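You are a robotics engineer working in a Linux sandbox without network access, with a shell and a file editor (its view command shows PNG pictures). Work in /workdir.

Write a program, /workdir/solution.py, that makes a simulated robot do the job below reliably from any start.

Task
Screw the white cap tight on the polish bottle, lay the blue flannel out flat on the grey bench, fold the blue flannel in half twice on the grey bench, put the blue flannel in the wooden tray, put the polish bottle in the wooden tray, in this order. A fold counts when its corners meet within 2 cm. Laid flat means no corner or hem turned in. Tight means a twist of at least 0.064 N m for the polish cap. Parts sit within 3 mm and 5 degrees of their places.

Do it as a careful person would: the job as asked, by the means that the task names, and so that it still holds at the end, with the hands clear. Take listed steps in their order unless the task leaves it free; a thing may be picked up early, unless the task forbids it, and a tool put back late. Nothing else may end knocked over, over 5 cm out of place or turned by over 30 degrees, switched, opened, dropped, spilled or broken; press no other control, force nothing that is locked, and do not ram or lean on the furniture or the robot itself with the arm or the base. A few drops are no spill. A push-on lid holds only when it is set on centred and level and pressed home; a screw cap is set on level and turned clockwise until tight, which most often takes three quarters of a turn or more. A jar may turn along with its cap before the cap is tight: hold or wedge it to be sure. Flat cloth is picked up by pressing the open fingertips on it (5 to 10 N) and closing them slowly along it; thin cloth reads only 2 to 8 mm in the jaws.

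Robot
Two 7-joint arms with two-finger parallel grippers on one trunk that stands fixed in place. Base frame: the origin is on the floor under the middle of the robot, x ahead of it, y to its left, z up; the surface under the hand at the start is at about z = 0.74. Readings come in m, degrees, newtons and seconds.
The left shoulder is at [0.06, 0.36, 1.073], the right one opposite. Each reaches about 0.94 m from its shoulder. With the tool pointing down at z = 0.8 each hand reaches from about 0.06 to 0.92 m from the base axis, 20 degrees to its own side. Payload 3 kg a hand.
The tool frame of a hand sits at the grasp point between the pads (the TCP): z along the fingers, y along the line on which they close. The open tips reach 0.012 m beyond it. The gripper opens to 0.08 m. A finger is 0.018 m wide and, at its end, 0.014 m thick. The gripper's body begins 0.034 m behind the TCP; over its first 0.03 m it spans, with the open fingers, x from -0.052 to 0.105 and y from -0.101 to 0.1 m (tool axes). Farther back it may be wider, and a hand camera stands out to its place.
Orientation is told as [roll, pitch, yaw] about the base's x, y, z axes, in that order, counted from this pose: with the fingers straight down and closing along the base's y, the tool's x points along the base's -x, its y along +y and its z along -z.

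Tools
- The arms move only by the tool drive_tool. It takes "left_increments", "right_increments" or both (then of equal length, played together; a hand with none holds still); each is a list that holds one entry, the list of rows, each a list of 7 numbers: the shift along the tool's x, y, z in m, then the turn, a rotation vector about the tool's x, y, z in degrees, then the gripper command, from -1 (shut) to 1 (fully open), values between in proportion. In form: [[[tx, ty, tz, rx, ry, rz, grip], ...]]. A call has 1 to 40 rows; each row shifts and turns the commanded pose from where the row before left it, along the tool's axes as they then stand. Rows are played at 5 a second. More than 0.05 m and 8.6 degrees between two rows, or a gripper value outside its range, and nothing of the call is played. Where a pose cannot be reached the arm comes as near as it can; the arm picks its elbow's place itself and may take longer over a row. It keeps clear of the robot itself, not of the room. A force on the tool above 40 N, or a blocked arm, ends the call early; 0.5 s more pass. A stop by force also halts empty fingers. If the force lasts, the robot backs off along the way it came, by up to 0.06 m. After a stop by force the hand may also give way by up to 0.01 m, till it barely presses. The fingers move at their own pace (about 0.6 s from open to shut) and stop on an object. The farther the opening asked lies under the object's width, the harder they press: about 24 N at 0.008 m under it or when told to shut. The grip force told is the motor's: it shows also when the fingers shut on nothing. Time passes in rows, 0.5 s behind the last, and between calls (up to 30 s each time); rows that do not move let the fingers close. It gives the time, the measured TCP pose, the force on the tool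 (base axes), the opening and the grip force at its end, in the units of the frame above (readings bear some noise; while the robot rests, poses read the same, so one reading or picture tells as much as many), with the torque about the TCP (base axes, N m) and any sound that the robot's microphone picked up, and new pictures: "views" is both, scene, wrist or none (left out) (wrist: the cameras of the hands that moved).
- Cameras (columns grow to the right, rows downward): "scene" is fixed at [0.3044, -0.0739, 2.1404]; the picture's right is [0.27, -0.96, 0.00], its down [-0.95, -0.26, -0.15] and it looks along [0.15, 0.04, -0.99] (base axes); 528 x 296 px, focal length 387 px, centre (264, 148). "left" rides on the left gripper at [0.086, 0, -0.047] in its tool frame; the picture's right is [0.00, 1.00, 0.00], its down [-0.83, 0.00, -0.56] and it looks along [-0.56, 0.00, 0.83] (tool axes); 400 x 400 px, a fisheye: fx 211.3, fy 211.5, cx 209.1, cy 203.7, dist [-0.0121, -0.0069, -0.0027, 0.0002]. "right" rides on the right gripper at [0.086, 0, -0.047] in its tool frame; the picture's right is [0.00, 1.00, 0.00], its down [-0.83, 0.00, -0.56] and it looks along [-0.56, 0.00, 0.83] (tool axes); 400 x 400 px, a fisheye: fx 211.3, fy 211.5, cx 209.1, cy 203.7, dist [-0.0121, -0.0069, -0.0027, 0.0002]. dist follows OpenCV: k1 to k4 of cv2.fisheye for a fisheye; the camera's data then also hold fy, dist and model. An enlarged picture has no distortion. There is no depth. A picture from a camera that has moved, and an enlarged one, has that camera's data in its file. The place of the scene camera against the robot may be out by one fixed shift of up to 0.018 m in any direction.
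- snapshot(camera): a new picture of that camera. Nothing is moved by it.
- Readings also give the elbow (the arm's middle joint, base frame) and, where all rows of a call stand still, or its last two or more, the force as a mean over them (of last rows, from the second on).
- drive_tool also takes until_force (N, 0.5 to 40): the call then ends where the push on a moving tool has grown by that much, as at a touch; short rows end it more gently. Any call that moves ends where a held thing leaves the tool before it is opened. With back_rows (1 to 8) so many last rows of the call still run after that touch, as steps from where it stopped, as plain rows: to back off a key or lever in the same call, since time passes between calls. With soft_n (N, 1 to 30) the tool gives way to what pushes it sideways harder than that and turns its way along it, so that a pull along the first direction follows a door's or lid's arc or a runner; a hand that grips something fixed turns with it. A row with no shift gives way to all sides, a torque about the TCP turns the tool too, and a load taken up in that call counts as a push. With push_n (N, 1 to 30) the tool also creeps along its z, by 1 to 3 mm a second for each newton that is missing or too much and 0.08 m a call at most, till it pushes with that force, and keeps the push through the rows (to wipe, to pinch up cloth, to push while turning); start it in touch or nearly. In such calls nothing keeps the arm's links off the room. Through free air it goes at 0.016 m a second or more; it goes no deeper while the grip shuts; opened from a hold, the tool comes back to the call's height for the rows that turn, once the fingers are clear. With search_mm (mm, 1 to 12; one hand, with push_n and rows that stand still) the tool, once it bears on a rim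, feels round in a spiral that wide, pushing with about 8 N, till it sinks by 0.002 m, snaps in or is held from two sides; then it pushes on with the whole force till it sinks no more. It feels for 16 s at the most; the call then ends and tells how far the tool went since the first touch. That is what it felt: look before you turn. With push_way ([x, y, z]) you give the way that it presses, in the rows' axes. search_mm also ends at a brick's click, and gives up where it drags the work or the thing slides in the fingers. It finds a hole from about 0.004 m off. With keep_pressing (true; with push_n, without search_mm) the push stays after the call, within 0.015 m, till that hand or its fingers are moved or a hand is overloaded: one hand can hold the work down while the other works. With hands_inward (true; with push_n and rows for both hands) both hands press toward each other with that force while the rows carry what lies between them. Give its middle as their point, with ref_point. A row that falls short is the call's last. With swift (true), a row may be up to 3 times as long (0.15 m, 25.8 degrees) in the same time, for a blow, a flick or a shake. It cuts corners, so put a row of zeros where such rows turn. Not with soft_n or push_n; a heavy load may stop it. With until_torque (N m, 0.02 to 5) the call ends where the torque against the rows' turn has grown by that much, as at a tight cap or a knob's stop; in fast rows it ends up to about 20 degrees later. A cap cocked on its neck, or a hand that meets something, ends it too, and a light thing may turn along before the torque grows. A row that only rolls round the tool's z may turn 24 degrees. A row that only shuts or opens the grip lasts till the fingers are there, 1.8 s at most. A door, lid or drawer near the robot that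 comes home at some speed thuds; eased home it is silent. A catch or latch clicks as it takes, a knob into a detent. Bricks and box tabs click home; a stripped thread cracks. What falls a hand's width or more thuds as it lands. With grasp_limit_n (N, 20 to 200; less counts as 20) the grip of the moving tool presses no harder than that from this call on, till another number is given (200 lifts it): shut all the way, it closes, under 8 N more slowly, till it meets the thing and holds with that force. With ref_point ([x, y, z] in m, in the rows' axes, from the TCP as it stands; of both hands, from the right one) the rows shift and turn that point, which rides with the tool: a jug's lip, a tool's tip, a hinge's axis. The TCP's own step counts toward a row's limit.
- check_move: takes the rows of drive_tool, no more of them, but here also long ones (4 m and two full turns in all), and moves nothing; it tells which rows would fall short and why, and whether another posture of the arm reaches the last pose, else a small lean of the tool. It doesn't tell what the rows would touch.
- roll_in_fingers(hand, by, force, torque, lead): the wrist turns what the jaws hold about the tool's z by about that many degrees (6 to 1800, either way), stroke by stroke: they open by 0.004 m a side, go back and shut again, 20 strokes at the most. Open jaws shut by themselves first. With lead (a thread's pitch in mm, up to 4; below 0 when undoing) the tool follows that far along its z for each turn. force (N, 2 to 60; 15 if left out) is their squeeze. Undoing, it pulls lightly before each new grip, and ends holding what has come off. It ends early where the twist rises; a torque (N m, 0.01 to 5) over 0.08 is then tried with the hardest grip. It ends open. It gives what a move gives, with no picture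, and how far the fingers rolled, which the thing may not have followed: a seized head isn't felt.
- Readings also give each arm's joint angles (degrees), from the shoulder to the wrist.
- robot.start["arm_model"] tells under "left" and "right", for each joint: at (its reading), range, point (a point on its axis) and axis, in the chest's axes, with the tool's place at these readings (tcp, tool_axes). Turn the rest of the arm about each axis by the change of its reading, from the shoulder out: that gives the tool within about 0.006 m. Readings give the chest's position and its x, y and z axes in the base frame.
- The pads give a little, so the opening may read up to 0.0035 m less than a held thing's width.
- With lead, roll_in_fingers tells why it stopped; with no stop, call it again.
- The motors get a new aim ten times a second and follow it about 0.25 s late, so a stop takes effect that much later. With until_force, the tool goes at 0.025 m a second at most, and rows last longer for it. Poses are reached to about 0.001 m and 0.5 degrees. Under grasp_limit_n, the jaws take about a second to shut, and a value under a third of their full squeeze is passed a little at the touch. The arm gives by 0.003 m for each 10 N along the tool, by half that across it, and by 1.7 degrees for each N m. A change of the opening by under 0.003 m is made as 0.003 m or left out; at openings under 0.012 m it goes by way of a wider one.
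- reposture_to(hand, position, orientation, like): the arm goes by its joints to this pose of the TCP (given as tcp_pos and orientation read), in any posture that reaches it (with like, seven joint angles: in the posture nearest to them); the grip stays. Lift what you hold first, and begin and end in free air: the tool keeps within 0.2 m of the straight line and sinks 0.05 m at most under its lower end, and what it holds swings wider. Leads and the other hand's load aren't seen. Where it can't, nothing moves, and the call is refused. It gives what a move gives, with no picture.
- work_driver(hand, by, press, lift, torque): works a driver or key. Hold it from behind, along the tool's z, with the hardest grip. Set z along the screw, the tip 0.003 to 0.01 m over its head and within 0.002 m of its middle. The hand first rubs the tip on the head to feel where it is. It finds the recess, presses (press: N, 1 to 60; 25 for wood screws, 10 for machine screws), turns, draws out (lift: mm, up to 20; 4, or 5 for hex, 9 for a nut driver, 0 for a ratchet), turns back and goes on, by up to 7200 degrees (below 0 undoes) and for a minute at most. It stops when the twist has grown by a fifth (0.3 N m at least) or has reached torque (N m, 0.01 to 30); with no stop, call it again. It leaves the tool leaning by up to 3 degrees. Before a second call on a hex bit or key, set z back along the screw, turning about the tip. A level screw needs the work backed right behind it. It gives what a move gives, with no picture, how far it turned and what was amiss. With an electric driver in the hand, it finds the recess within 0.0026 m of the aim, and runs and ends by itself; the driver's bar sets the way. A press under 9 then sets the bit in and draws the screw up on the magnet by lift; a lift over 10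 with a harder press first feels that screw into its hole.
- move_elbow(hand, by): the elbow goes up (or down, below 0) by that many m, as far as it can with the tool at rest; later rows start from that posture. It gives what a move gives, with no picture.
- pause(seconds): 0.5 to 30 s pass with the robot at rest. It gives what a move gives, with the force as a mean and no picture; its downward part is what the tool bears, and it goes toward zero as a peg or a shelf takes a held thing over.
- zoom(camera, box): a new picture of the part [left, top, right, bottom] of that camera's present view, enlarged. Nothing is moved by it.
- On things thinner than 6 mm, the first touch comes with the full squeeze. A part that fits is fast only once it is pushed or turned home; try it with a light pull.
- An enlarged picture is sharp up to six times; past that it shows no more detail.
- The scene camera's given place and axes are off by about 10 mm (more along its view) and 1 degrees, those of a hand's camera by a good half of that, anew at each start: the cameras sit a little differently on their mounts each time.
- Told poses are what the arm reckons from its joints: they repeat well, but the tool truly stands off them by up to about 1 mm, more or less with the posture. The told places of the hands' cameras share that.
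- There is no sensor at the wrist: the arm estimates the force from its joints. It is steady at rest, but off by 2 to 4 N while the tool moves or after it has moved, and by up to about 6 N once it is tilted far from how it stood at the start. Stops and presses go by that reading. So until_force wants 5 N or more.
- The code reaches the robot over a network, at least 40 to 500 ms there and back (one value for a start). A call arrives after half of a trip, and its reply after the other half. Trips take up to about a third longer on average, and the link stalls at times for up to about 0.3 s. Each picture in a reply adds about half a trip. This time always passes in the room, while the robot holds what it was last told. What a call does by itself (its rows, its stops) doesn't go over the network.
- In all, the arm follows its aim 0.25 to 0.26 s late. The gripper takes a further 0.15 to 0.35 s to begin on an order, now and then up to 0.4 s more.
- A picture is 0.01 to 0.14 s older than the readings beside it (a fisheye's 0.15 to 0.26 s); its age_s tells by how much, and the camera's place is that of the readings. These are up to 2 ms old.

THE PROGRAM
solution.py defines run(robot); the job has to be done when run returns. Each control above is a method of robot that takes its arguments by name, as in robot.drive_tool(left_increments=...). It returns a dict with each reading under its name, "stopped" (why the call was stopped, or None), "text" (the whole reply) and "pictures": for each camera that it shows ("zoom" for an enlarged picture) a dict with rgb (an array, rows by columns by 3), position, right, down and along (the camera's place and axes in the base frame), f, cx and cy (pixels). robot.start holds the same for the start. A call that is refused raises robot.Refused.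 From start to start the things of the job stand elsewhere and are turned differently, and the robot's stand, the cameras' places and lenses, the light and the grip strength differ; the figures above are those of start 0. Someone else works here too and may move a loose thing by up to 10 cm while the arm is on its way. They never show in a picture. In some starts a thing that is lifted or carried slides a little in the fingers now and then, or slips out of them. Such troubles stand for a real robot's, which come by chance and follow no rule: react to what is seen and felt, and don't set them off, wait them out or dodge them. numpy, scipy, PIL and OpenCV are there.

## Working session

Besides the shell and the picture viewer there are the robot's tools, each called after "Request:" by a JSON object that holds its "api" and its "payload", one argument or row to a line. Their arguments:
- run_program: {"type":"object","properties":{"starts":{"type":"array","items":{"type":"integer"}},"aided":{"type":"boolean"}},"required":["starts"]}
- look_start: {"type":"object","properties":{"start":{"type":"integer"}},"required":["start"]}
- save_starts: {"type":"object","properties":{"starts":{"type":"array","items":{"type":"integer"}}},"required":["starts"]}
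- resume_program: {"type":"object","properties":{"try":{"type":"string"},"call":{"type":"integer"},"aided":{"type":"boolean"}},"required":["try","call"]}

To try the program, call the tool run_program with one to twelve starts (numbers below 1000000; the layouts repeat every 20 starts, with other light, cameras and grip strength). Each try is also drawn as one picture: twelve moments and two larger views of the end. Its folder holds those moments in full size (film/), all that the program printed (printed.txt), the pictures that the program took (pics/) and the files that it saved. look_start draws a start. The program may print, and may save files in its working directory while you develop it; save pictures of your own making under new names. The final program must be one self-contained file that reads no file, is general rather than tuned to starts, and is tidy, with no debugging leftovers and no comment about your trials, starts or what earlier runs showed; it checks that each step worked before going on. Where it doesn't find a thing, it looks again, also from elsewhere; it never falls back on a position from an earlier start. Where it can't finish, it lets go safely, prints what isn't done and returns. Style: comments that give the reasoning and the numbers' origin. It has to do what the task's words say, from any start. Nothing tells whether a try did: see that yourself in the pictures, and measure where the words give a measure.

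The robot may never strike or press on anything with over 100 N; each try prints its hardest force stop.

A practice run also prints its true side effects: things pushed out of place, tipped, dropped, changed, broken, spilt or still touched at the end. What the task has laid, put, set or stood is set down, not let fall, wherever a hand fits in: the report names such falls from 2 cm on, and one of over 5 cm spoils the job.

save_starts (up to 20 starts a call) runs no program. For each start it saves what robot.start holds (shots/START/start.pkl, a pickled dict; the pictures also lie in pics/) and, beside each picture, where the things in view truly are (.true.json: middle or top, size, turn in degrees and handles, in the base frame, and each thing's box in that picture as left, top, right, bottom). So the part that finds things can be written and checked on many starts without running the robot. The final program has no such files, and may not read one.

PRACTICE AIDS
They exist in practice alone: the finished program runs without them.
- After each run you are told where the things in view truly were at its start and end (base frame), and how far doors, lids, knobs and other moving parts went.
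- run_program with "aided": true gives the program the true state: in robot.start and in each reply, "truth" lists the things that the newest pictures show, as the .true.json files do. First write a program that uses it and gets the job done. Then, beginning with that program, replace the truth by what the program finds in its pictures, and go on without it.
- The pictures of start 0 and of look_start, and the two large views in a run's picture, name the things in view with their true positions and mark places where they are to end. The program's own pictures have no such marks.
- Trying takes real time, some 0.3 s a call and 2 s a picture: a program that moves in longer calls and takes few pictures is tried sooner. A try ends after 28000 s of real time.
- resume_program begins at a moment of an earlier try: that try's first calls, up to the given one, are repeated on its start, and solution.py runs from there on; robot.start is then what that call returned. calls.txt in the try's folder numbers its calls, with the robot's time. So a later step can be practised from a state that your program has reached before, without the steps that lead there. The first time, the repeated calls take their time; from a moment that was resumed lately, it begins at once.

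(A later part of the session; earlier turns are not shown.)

```bash
cd /workdir; cat src/b_vision.py; cat src/c_eyes.py
```

```text
# ---------------------------------------------------------------- cameras

def project(picture, points):
    ray = np.asarray(points, float) - picture["position"]
    x, y, z = ray @ picture["right"], ray @ picture["down"], ray @ picture["along"]
    if picture.get("model") == "fisheye":
        radius = np.hypot(x, y) + 1e-12
        angle = np.arctan2(radius, z)
        scale = angle * np.polyval([*picture["dist"][::-1], 1], angle ** 2) / radius
    else:
        scale = 1 / np.maximum(z, 1e-6)
    return np.stack([picture["cx"] + picture["f"] * x * scale,
                     picture["cy"] + picture.get("fy", picture["f"]) * y * scale], -1)


def remounted(picture, error):
    """The picture with its camera shifted and turned by the mount's error, given in tool axes."""
    axes, change = picture["tool"], error - picture.get("error", 0)
    turn = Rotation.from_rotvec(axes @ change[3:]).as_matrix()
    return dict(picture, error=error, position=picture["position"] + axes @ change[:3],
                **{name: turn @ picture[name] for name in ("right", "down", "along")})


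def find_pads(pictures, tcp):
    """The last picture, a point on each open pad, and the pixels at which these show.

    The pads are the only thing that is dark in pictures from different places. The point is where
    a pad's end meets its innermost bulge, at (0.0065, +-0.0368, 0.011) in the tool frame."""
    axes = pictures[-1]["tool"]
    grey = np.max([p["rgb"].mean(2) / np.median(p["rgb"][100:300, 100:300]) for p in pictures], 0)
    grey = cv2.GaussianBlur(grey, (0, 0), 0.7)
    seen = []
    for side in (-1, 1):
        corner = project(pictures[-1], tcp + axes @ [0, side * 0.043, 0.003]).astype(int) - 45
        patch = cv2.resize(grey[corner[1]:corner[1] + 90, corner[0]:corner[0] + 90], None,
                           fx=4, fy=4, interpolation=cv2.INTER_CUBIC)
        dark = patch < 0.52 * np.percentile(patch, 4) + 0.48 * np.median(patch)
        dark = cv2.morphologyEx(dark.astype("u1"), cv2.MORPH_OPEN, disc(25))
        _, labels, stats, middles = cv2.connectedComponentsWithStats(dark)
        weight = stats[1:, cv2.CC_STAT_AREA] / (1 + ((middles[1:] - 180) ** 2).sum(1) / 100 ** 2)
        if len(weight) == 0:
            return None
        rows, columns = np.nonzero(labels == 1 + np.argmax(weight))
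        if not 8000 < len(rows) < 30000:        # a pad covers about 28 x 42 px, here 4 times enlarged
            return None
        end = np.percentile(rows, 2)
        bulge = np.percentile(columns[rows < end + 104], 50 - 48 * side)
        seen.append(corner + (np.array([bulge, end]) + 0.5) / 4 - 0.5)
    marks = tcp + np.array([[0.0065, -0.0368, 0.011], [0.0065, 0.0368, 0.011]]) @ axes.T
    return pictures[-1], marks, np.array(seen)


def fit_mount(pads, views=()):
    """The mount's error that best explains where the pads show and, in `views`, the same points
    on the bench as (picture, places). Returns it with the points' true places and the misfit."""
    spread = np.repeat([0.005, 0.009], 3)       # of the mounts: half the scene camera's, in m and radians
    known = [(pads[0], pads[1], pads[2])] if pads else []
    shown = [(picture, project(picture, on_bench(places))) for picture, places in views]

    def misfit(x):
        off = [(project(remounted(p, x[:6]), marks) - seen) / 0.7 for p, marks, seen in known]
        off += [(project(remounted(p, x[:6]), on_bench(x[6:])) - seen) / 0.4 for p, seen in shown]
        return np.concatenate([x[:6] / spread] + [part.ravel() for part in off])

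    fit = least_squares(misfit, np.append(np.zeros(6), views[0][1] if views else []), x_scale=0.005)
    return fit.x[:6], fit.x[6:].reshape(-1, 2), fit.cost


def on_bench(places, z=BENCH + 0.002):
    places = np.reshape(places, (-1, 2))
    return np.c_[places, np.full(len(places), z)]


def disc(size):
    return cv2.getStructuringElement(cv2.MORPH_ELLIPSE, (size, size))


class Plan:
    """A picture redrawn as seen from straight above, true to scale at one height."""

    def __init__(self, pictures, middle, half, z=BENCH + 0.002, grain=0.001, below=0.25):
        self.grain, self.z = grain, z
        self.origin = np.asarray(middle, float)[:2] - half
        size = np.round(2 * np.broadcast_to(half, 2) / grain).astype(int)
        self.xy = self.place(np.stack(np.meshgrid(np.arange(size[0]), np.arange(size[1])), -1))
        points = np.dstack([self.xy, np.full(self.xy.shape[:2], z)])
        self.rgb = np.zeros((size[1], size[0], 3), "f4")
        self.seen = np.zeros((size[1], size[0]), bool)
        for picture in pictures:
            pixel = project(picture, points).astype("f4")
            height, width = picture["rgb"].shape[:2]
            inside = (pixel > 1).all(-1) & (pixel < [width - 2, height - 2]).all(-1)
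            inside &= open_view(picture, points, below)
            rgb = cv2.remap(picture["rgb"], pixel[..., 0], pixel[..., 1], cv2.INTER_CUBIC)
            self.rgb[inside] = rgb[inside]
            self.seen |= inside

    def place(self, pixel):
        return self.origin + (np.asarray(pixel) + 0.5) * self.grain

    def tint(self, white):
        """Logarithms of red and of blue over green, less those of the grey bench."""
        return tints(cv2.GaussianBlur(self.rgb, (0, 0), 0.8)) - white

    def outlines(self, mask):
        """The outlines of a mask's blobs in the base frame, the largest first."""
        found = cv2.findContours(mask.astype("u1"), cv2.RETR_EXTERNAL, cv2.CHAIN_APPROX_NONE)[0]
        return [self.place(c[:, 0]) for c in sorted(found, key=cv2.contourArea, reverse=True)]


def open_view(picture, points, below=0.25):
    """Which points lie within the lens's circle and short of the fingers, whose tips show
    14 degrees (a slope of 0.25) below its axis."""
    ray = points - picture["position"]
    along = ray @ picture["along"]
    return (along > 0.59 * np.linalg.norm(ray, axis=-1)) & (ray @ picture["down"] < below * along)


def tints(rgb):
    level = np.log(np.asarray(rgb, "f4") + 8)
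    return level[..., [0, 2]] - level[..., [1]]


def area(outline):
    return cv2.contourArea(np.asarray(outline, "f4"))


# ---------------------------------------------------------------- the flannel in pictures

def blue_mask(plan, white):
    """The flannel is 0.75 bluer than red, so its edge lies at half that; the sheen on its
    ridges brings it down to 0.2. Teal things are no bluer than they are green."""
    tint = plan.tint(white)
    blueness = (tint[..., 1] - tint[..., 0]) * (plan.seen & (tint[..., 1] > 0.04))
    sheen = cv2.erode((blueness > 0.18).astype("u1"), disc(5))
    return cv2.morphologyEx((blueness > 0.38) | sheen, cv2.MORPH_CLOSE, disc(3))


def flannel_outline(plan, white):
    """The outline of the largest blue patch, a point each millimetre, counter-clockwise."""
    found = plan.outlines(blue_mask(plan, white))
    if not found or area(found[0]) < 0.02 ** 2:
        return None
    line = gaussian_filter1d(found[0], 1.0, axis=0, mode="wrap")
    if cv2.contourArea(line.astype("f4"), True) < 0:
        line = line[::-1]
    line = np.vstack([line, line[:1]])
    length = np.append(0, np.cumsum(np.linalg.norm(np.diff(line, axis=0), axis=1)))
    steps = np.arange(0, length[-1], 0.001)
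    return np.stack([np.interp(steps, length, line[:, k]) for k in (0, 1)], 1)


BLUNT = 3.0      # the flaw from which a bend no longer passes for a corner


class Corner:
    """A corner of an outline: tip, way (unit bisector, inward), angle, index on the outline,
    and flaw: about 1 or less for a cut corner lying flat, more for the rounded bend of a fold."""

    def __init__(self, outline, index):
        hems, bend = [], 0
        for side in (-1, 1):
            hem = outline[(index + side * np.arange(4, 25)) % len(outline)]
            middle = hem.mean(0)
            along, across = np.linalg.svd(hem - middle)[2]
            hems.append((middle, along * np.sign(along @ (middle - outline[index]))))
            bend = max(bend, np.abs((hem - middle) @ across).max())
        (a, along_a), (b, along_b) = hems
        self.tip = a + along_a * np.linalg.lstsq(np.c_[along_a, -along_b], b - a, rcond=None)[0][0]
        self.way = unit(along_a + along_b)
        self.angle = np.degrees(np.arccos(np.clip(along_a @ along_b, -1, 1)))
        self.index = index
        blunt = np.linalg.norm(outline - self.tip, axis=1).min()
        self.flaw = abs(self.angle - 90) / 25 + bend / 0.001 + max(0, blunt - 0.002) / 0.002


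def inner_angles(outline, arm):
    """The angle at each point of an outline, between the points `arm` millimetres to either side."""
    back, ahead = np.roll(outline, arm, 0) - outline, np.roll(outline, -arm, 0) - outline
    cross = ahead[:, 0] * back[:, 1] - ahead[:, 1] * back[:, 0]
    return np.degrees(np.arctan2(cross, (back * ahead).sum(1))) % 360


def corners_of(outline, arm=12, widest=135):
    """Where the outline bends outward by more than 45 degrees within `arm` millimetres."""
    angle = inner_angles(outline, arm)
    sharpest = np.min([np.roll(angle, k) for k in range(-arm, arm + 1)], 0)
    return [Corner(outline, i) for i in np.nonzero((angle < widest) & (angle == sharpest))[0]]


def holds_on(outline, point):
    """The places to pinch: corners, blunt bends, under which a corner is often tucked, and
    the place nearest to a point."""
    found = [c for c in corners_of(outline) if c.flaw < BLUNT]
    nearest = np.linalg.norm(outline - point, axis=1).argmin()
    for bend in corners_of(outline, 40) + [Corner(outline, nearest)]:
        tip = outline[bend.index]
        if all(np.linalg.norm(c.tip - tip) > 0.035 for c in found):
            bend.tip, bend.flaw = tip, BLUNT
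            bend.way = leftward(unit(outline[(bend.index + 25) % len(outline)] - outline[bend.index - 25]))
            found.append(bend)
    return found


class Sheet:
    """Straight lines through the four sides of an outline. Their `corners` come in the order
    near left, near right, far right, far left; `gaps` tells how far the cloth stays off each,
    `points` its angle there, and `dent` how far it strays from the lines elsewhere."""

    def __init__(self, outline):
        box = cv2.boxPoints(cv2.minAreaRect(outline.astype("f4"))).astype(float)
        box = box[np.argsort([(bearing(p - box.mean(0)) - 90) % 360 for p in box])]
        sides = np.roll(box, -1, 0) - box
        depths = np.array([(outline - a) @ leftward(unit(side)) for a, side in zip(box, sides)])
        normals, offsets = [], []
        for k, (a, side) in enumerate(zip(box, sides)):
            hem = outline[(depths.argmin(0) == k) & (np.abs((outline - a) @ side / (side @ side) - 0.5) < 0.38)]
            line = [*unit(side), *a]
            if len(hem) > 20:
                line = cv2.fitLine((1000 * hem).astype("f4"), cv2.DIST_HUBER, 0, 0.01, 0.01).ravel() / [1, 1, 1000, 1000]
            normals.append(leftward(line[:2]))
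            offsets.append(normals[-1] @ line[2:])
        normals, offsets = np.array(normals), np.array(offsets)
        self.place(np.array([np.linalg.lstsq(normals[[k - 1, k]], offsets[[k - 1, k]], rcond=None)[0]
                             for k in range(4)]))
        to_corners = np.linalg.norm(outline[:, None] - self.corners, axis=-1)
        self.gaps = to_corners.min(0)
        self.points = np.array([inner_angles(outline, 7)[near].min() for near in (to_corners < self.gaps + 0.002).T])
        self.dent = np.abs(outline @ normals.T - offsets).min(1)[to_corners.min(1) > 0.05].max(initial=0)
        self.outline = outline

    def place(self, corners):
        self.corners, self.middle = corners, corners.mean(0)
        lengthwise = (corners[2] + corners[3] - corners[0] - corners[1]) / 2
        self.ahead, self.length = unit(lengthwise), np.linalg.norm(lengthwise)
        self.left = leftward(self.ahead)
        self.width = (corners[0] + corners[3] - corners[1] - corners[2]) @ self.left / 2


def edge_along(outline, point, way):
    """Where the outline is met on going from `point` along `way`, over a fingertip's width."""
    ahead, aside = ((outline - point) @ np.c_[way, leftward(way)]).T
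    met = ahead[(np.abs(aside) < 0.008) & (ahead > 0)]
    if len(met) == 0:
        raise Failed("an edge of the flannel is not to be seen")
    return point + way * np.median(met[met < met.min() + 0.015])


def twill(plan, way):
    """How plainly ribs show that cross `way` and stand 0.01 m apart, as those of the weave do."""
    level = np.log(plan.rgb.sum(2).clip(0) + 8)
    away = plan.xy - plan.xy.mean((0, 1))
    weight = np.exp(-(away ** 2).sum(2) / 0.04 ** 2) * plan.seen
    ribs = (level - cv2.GaussianBlur(level, (0, 0), 6)) * np.exp(2j * np.pi * away @ way / 0.01)
    return abs(np.sum(ribs * weight)) / (weight.sum() + 1)


# ---------------------------------------------------------------- the hard things in pictures

TRAY = np.array([0.32, 0.235])      # outside; its rim is 0.025 high and 0.005 thick
RIM, FLOOR = BENCH + 0.025, BENCH + 0.005
CAP_RADIUS, CAP_HEIGHT = 0.0125, 0.017
NECK = BENCH + 0.1055               # the white insert in the bottle's mouth, 0.0165 across
CAPPED = BENCH + 0.108              # the top of the cap once it is screwed down
BOTTLE_RADIUS = 0.021


def grey_mask(plan, white):
    """The bare bench: no tint, and neither much darker nor much lighter than most of it."""
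    level = cv2.GaussianBlur(plan.rgb.mean(2), (0, 0), 0.8)
    plain = plan.seen & (np.abs(plan.tint(white)).max(2) < 0.07)
    usual = np.percentile(level[plain], 60) if plain.any() else 1
    return plain & (level > 0.55 * usual) & (level < 1.35 * usual)


def front_edge(picture, white):
    """The x of the bench's front edge, where the largest grey patch ends toward the robot.
    About 0.007 m of that patch is the slab's front face."""
    plan = Plan([picture], (0.42, picture["position"][1]), (0.27, 0.2), z=BENCH, grain=0.002)
    grey = cv2.morphologyEx(grey_mask(plan, white).astype("u1"), cv2.MORPH_OPEN, disc(9))
    _, labels, stats, _ = cv2.connectedComponentsWithStats(grey)
    bench = labels == 1 + np.argmax(stats[1:, cv2.CC_STAT_AREA])
    return 0.007 + plan.origin[0] + plan.grain * np.median(bench.argmax(1)[bench.any(1)])


class Tray:
    """`along` points down its length, away from the robot, and `across` to its left."""

    def __init__(self, middle, yaw):
        self.middle, self.along, self.across = np.array(middle), heading(yaw), heading(yaw + 90)
        self.right = self.at(0, -TRAY[1] / 2)[1] - TRAY[0] / 2 * abs(self.along[1])

    def at(self, along, across):
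        return self.middle + along * self.along + across * self.across

    def local(self, points):
        return (np.asarray(points) - self.middle) @ np.c_[self.along, self.across]

    def outside(self, points):
        return (np.abs(self.local(points)) - TRAY / 2).max(-1)


def find_tray(picture, white):
    """Fits the tray's outline to a dark brown patch: red 0.37 over green, where the light
    wood of the next bench has 0.17. The flannel may lie in it."""
    plan = Plan([picture], (0.7, picture["position"][1]), (0.38, 0.5), z=RIM, grain=0.002)
    tint = plan.tint(white)
    brown = plan.seen & (tint[..., 0] > 0.24) & (tint[..., 1] < -0.1)
    inner = cv2.erode(plan.seen.astype("u1"), disc(7))
    for outline in plan.outlines(cv2.morphologyEx(brown.astype("u1"), cv2.MORPH_CLOSE, disc(3)))[:3]:
        column, row = ((outline - plan.origin) / plan.grain).astype(int).T
        edge = outline[inner[row, column] > 0]
        middle, _, yaw = cv2.minAreaRect(outline.astype("f4"))
        if len(edge) < 150:
            continue
        fit = least_squares(lambda p: Tray(p[:2], p[2]).outside(edge) + 0.001, [*middle, (yaw + 45) % 90 - 45],
                            loss="cauchy", f_scale=0.004, x_scale=[0.01, 0.01, 3])
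        tray = Tray(fit.x[:2], fit.x[2])
        on_rim = tray.local(edge[np.abs(fit.fun) < 0.008])
        if len(on_rim) > 0.5 * len(edge) and np.all(np.ptp(on_rim, axis=0) > (0.1, 0.21)):
            return tray
    return None


def white_discs(picture, white, middle, half, z, radius):
    """Middles of white discs of this radius at this height, the clearest first. A third of
    the rim may be faint, since a cap's white wall adjoins its top on the camera's side."""
    plan = Plan([picture], middle, half, z, 0.0005 if half < 0.08 else 0.001, below=0.42)
    level = cv2.GaussianBlur(np.log(np.maximum(plan.rgb[..., 2], 0) + 8), (0, 0), 0.7)
    ways = heading(np.arange(0, 360, 15)).T

    def ring(image, size):
        return np.array([cv2.warpAffine(image, np.c_[np.eye(2), -way * size / plan.grain], image.shape[::-1])
                         for way in ways])

    score = np.sort(ring(level, radius - 0.003) - ring(level, radius + 0.003), 0)[8]
    plain = (plan.seen & (np.abs(plan.tint(white)).max(2) < 0.12)).astype("f4")
    score *= (ring(plain, radius / 2).mean(0) > 0.8) & (ring(plan.seen.astype("f4"), radius + 0.004).min(0) > 0.9)
    steps = ring(level, radius - 0.001) - ring(level, radius + 0.001)
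    near = int(0.007 / plan.grain)
    peaks = np.argwhere((score > 0.1) & (score == cv2.dilate(score, disc(3 * near | 1))))
    found = []
    for row, column in sorted(peaks, key=lambda p: -score[tuple(p)]):
        part = np.s_[row - near:row + near + 1, column - near:column + near + 1]
        free = ways @ unit(plan.xy[row, column] - picture["position"][:2]) > -0.3
        fit = np.tanh(steps[free][(np.s_[:], *part)] / 0.3).mean(0)
        weight = np.maximum(fit - 0.85 * fit.max(), 1e-6)
        found.append(np.average(plan.xy[part].reshape(-1, 2), 0, weight.ravel()))
    return found


def colours_round(picture, xy, radius, z):
    ring = on_bench(xy + radius * heading(np.arange(0, 360, 15)).T, z)
    pixel = project(picture, ring).astype("f4")[None]
    return cv2.remap(picture["rgb"], pixel[..., 0], pixel[..., 1], cv2.INTER_LINEAR)[0]


def amber(tint):
    """The bottle is 1.0 redder than blue; the tray has 0.6."""
    return (tint[..., 0] - tint[..., 1] > 0.72) & (tint[..., 1] < -0.25)


def find_bottles(picture, white, middle, half, capped, floor=BENCH):
    """The bottle is a white top over an amber shoulder."""
    z, radius = (CAPPED, CAP_RADIUS) if capped else (NECK, 0.0082)
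    for xy in white_discs(picture, white, middle, half, z + floor - BENCH, radius):
        if amber(tints(colours_round(picture, xy, 0.017, floor + 0.075)) - white).mean() > 0.5:
            yield xy


class Cap:
    """A spot that may be the cap. Seen from straight above it is `upright` if it is a full disc.
    On its side it is a block, 0.017 m long in the direction `axis`; open end up it is hollow."""

    def __init__(self, outline, plan, lighter, brown):
        box = cv2.boxPoints(cv2.minAreaRect(1000 * outline.astype("f4"))).astype(float) / 1000
        short, long = sorted(np.diff(box[:3], axis=0), key=np.linalg.norm)
        self.xy, self.sides = box.mean(0), np.linalg.norm([short, long], axis=1)
        away = np.linalg.norm(plan.xy - self.xy, axis=-1)
        middle, rim = np.median(lighter[away < 0.005]), np.percentile(lighter[abs(away - 0.011) < 0.0015], 60)
        hollow = middle < 0.7 * rim
        self.axis = None if hollow or self.sides[0] > max(0.0205, 0.86 * self.sides[1]) else bearing(short)
        self.upright = not hollow and self.axis is None
        # The cap is 1.5 times as light as the bench and lies apart; the bottle's white top has amber by it.
        round_it = plan.seen & (abs(away - 0.025) < 0.007)
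        self.likely = ((rim > 1.03 if hollow else middle > 1.4) and brown[away < 0.025].mean() < 0.04
                       and np.sum(abs(lighter[round_it] - 0.9) < 0.3) > 0.7 * round_it.sum())


def find_caps(picture, white, middle, half):
    """Untinted spots of the cap's size: light ones, and dark ones for its inside."""
    plan = Plan([picture], middle, half, BENCH + CAP_HEIGHT)
    if not plan.seen.any():
        return
    blue = np.where(plan.seen, plan.rgb[..., 2], np.median(plan.rgb[plan.seen, 2])).clip(0, 255).astype("u1")
    lighter = (cv2.GaussianBlur(blue, (0, 0), 0.8) + 8.0) / (cv2.medianBlur(blue, 61) + 8.0)
    tint = plan.tint(white)
    plain = plan.seen & (np.abs(tint).max(2) < 0.15)
    for mask in (lighter > 1.25, lighter < 0.75):
        for outline in plan.outlines(cv2.morphologyEx((plain & mask).astype("u1"), cv2.MORPH_CLOSE, disc(3))):
            if 0.012 ** 2 < area(cv2.convexHull(outline.astype("f4"))) < 0.033 ** 2:
                cap = Cap(outline, plan, lighter, plan.seen & amber(tint))
                if cap.likely and 0.013 < cap.sides[0] and cap.sides[1] < 0.04:
                    yield cap

# ---------------------------------------------------------------- looking

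SURVEY = 1.115          # TCP height from which a hand's camera takes in the whole flannel
HOVER = 0.86            # TCP height for a last look at a corner; the heap is up to 0.08 high


class Eyes:
    def __init__(self, arms):
        self.arms = arms
        self.error = {h: np.zeros(6) for h in HANDS}
        self.pads, self.white = dict.fromkeys(HANDS), {}

    def corrected(self, hand, picture):
        return remounted(dict(picture, tool=tool_axes(self.arms.pose[hand])), self.error[hand])

    def picture(self, hand):
        """The picture that came with the last move, or a new one."""
        reply = self.arms.reply
        if hand not in reply.get("pictures", {}):
            reply = self.arms.robot.snapshot(camera=hand)
        return self.corrected(hand, reply["pictures"][hand])

    def enlarged(self, hand, picture, middle, radius, z=BENCH):
        ring = [[*(np.asarray(middle)[:2] + radius * heading(a)), z] for a in range(0, 360, 30)]
        pixels = project(picture, ring)
        size = int(np.clip(np.ptp(pixels, axis=0).max(), 66, 300))
        left, top = np.clip((pixels.min(0) + pixels.max(0) - size) / 2, 0, 400 - size).astype(int).tolist()
        reply = self.arms.robot.zoom(camera=hand, box=[left, top, left + size, top + size])
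        return self.corrected(hand, reply["pictures"]["zoom"])

    def calibrate(self):
        """Finds each camera's true place and the bench's colour in it. Returns the last pictures."""
        taken = {h: [] for h in HANDS}
        # low enough for the pads to stand against the bench, and turned so that the background changes
        for x, y, z, yaw in [(0.44, 0.27, 0.97, 0), (0.40, 0.20, 0.95, -10), (0.42, 0.22, 0.95, 25),
                             (0.60, 0.30, 0.96, 35), (0.56, 0.20, 0.97, 5), (0.44, 0.20, 1.10, 0),
                             (0.62, 0.22, 0.95, 20), (0.38, 0.30, 0.95, 45), (0.44, 0.20, 1.10, 0)]:
            self.arms.must({h: [(pose((x, SIDE[h] * y - 0.05), z, -SIDE[h] * yaw), 0.08)] for h in HANDS},
                           look=True)
            for hand in HANDS:
                taken[hand].append(self.picture(hand))
                pads = z > 1 and not self.pads[hand] and find_pads(taken[hand], self.arms.pose[hand][:3])
                if pads:
                    error, _, misfit = fit_mount(pads)
                    if misfit < 11:
                        self.pads[hand], self.error[hand] = pads, error
            if all(self.pads.values()):
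                break
        pictures = {h: self.picture(h) for h in HANDS}
        for hand in HANDS:
            plan = Plan([pictures[hand]], (0.65, -0.15), (0.2, 0.35), grain=0.003)
            tint = plan.tint(0)[plan.seen]
            white = np.median(tint, 0)
            for width in (0.25, 0.15, 0.08):
                white = np.median(tint[np.abs(tint - white).max(1) < width], 0)
            self.white[hand] = white
        return pictures

    def survey(self, hand, middle, radius, yaw=None, aside=0.0, height=SURVEY):
        """Takes the hand's camera over a place. Returns its picture."""
        arms = self.arms
        arms.park(OTHER[hand])
        yaw = arms.pose[hand][3] if yaw is None else yaw
        while not yaw_fits(hand, middle, yaw, 30):
            yaw -= np.sign(yaw - bearing(outward(hand, middle))) * 10
        # the camera rides 0.086 m behind the TCP and sees 20 degrees behind itself
        behind = max(min(0.06, radius), radius - 0.35 * (height - BENCH))
        goal = pose(middle + heading(yaw) * (0.086 - behind) + heading(yaw + 90) * aside, height, yaw)
        goal[0] = max(goal[0], 0.32)        # clear of the trunk
        while not in_reach(hand, goal):
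            goal = moved(goal, 0.01 * outward(hand, goal) * (-1 if stretch(hand, goal) > 0.4 else 1))
        for _ in range(3):
            there = arms.go({hand: [moved(arms.pose[hand], z=max(CLEAR, arms.pose[hand][2])), goal]}, turn=8.4, look=True)
            arms.unwind(hand)
            if there:
                return self.picture(hand)
        raise Blocked("the camera cannot be taken there")


class Site:
    """The bench's `front` edge and the tray. The flannel is worked on to the right of y = `left`."""

    def __init__(self, eyes):
        self.eyes = eyes
        self.pictures = eyes.calibrate()
        self.front = np.mean([front_edge(self.pictures[h], eyes.white[h]) for h in HANDS])
        trays = [find_tray(self.pictures[h], eyes.white[h]) for h in HANDS]
        self.tray = next(filter(None, trays), Tray((self.front + 0.3, 0), 0))
        self.look_at_tray()

    def look_at_tray(self):
        for shift in ((0, 0), (-0.05, 0.15), (-0.05, -0.15), (0, 0.3)):
            middle = self.tray.middle + shift
            hand = handier(middle)
            tray = find_tray(self.eyes.survey(hand, middle, 0.2, 0), self.eyes.white[hand])
            if tray:
                self.tray, self.left = tray, tray.right - 0.02
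                return
        raise Failed("the tray is not to be seen")
```

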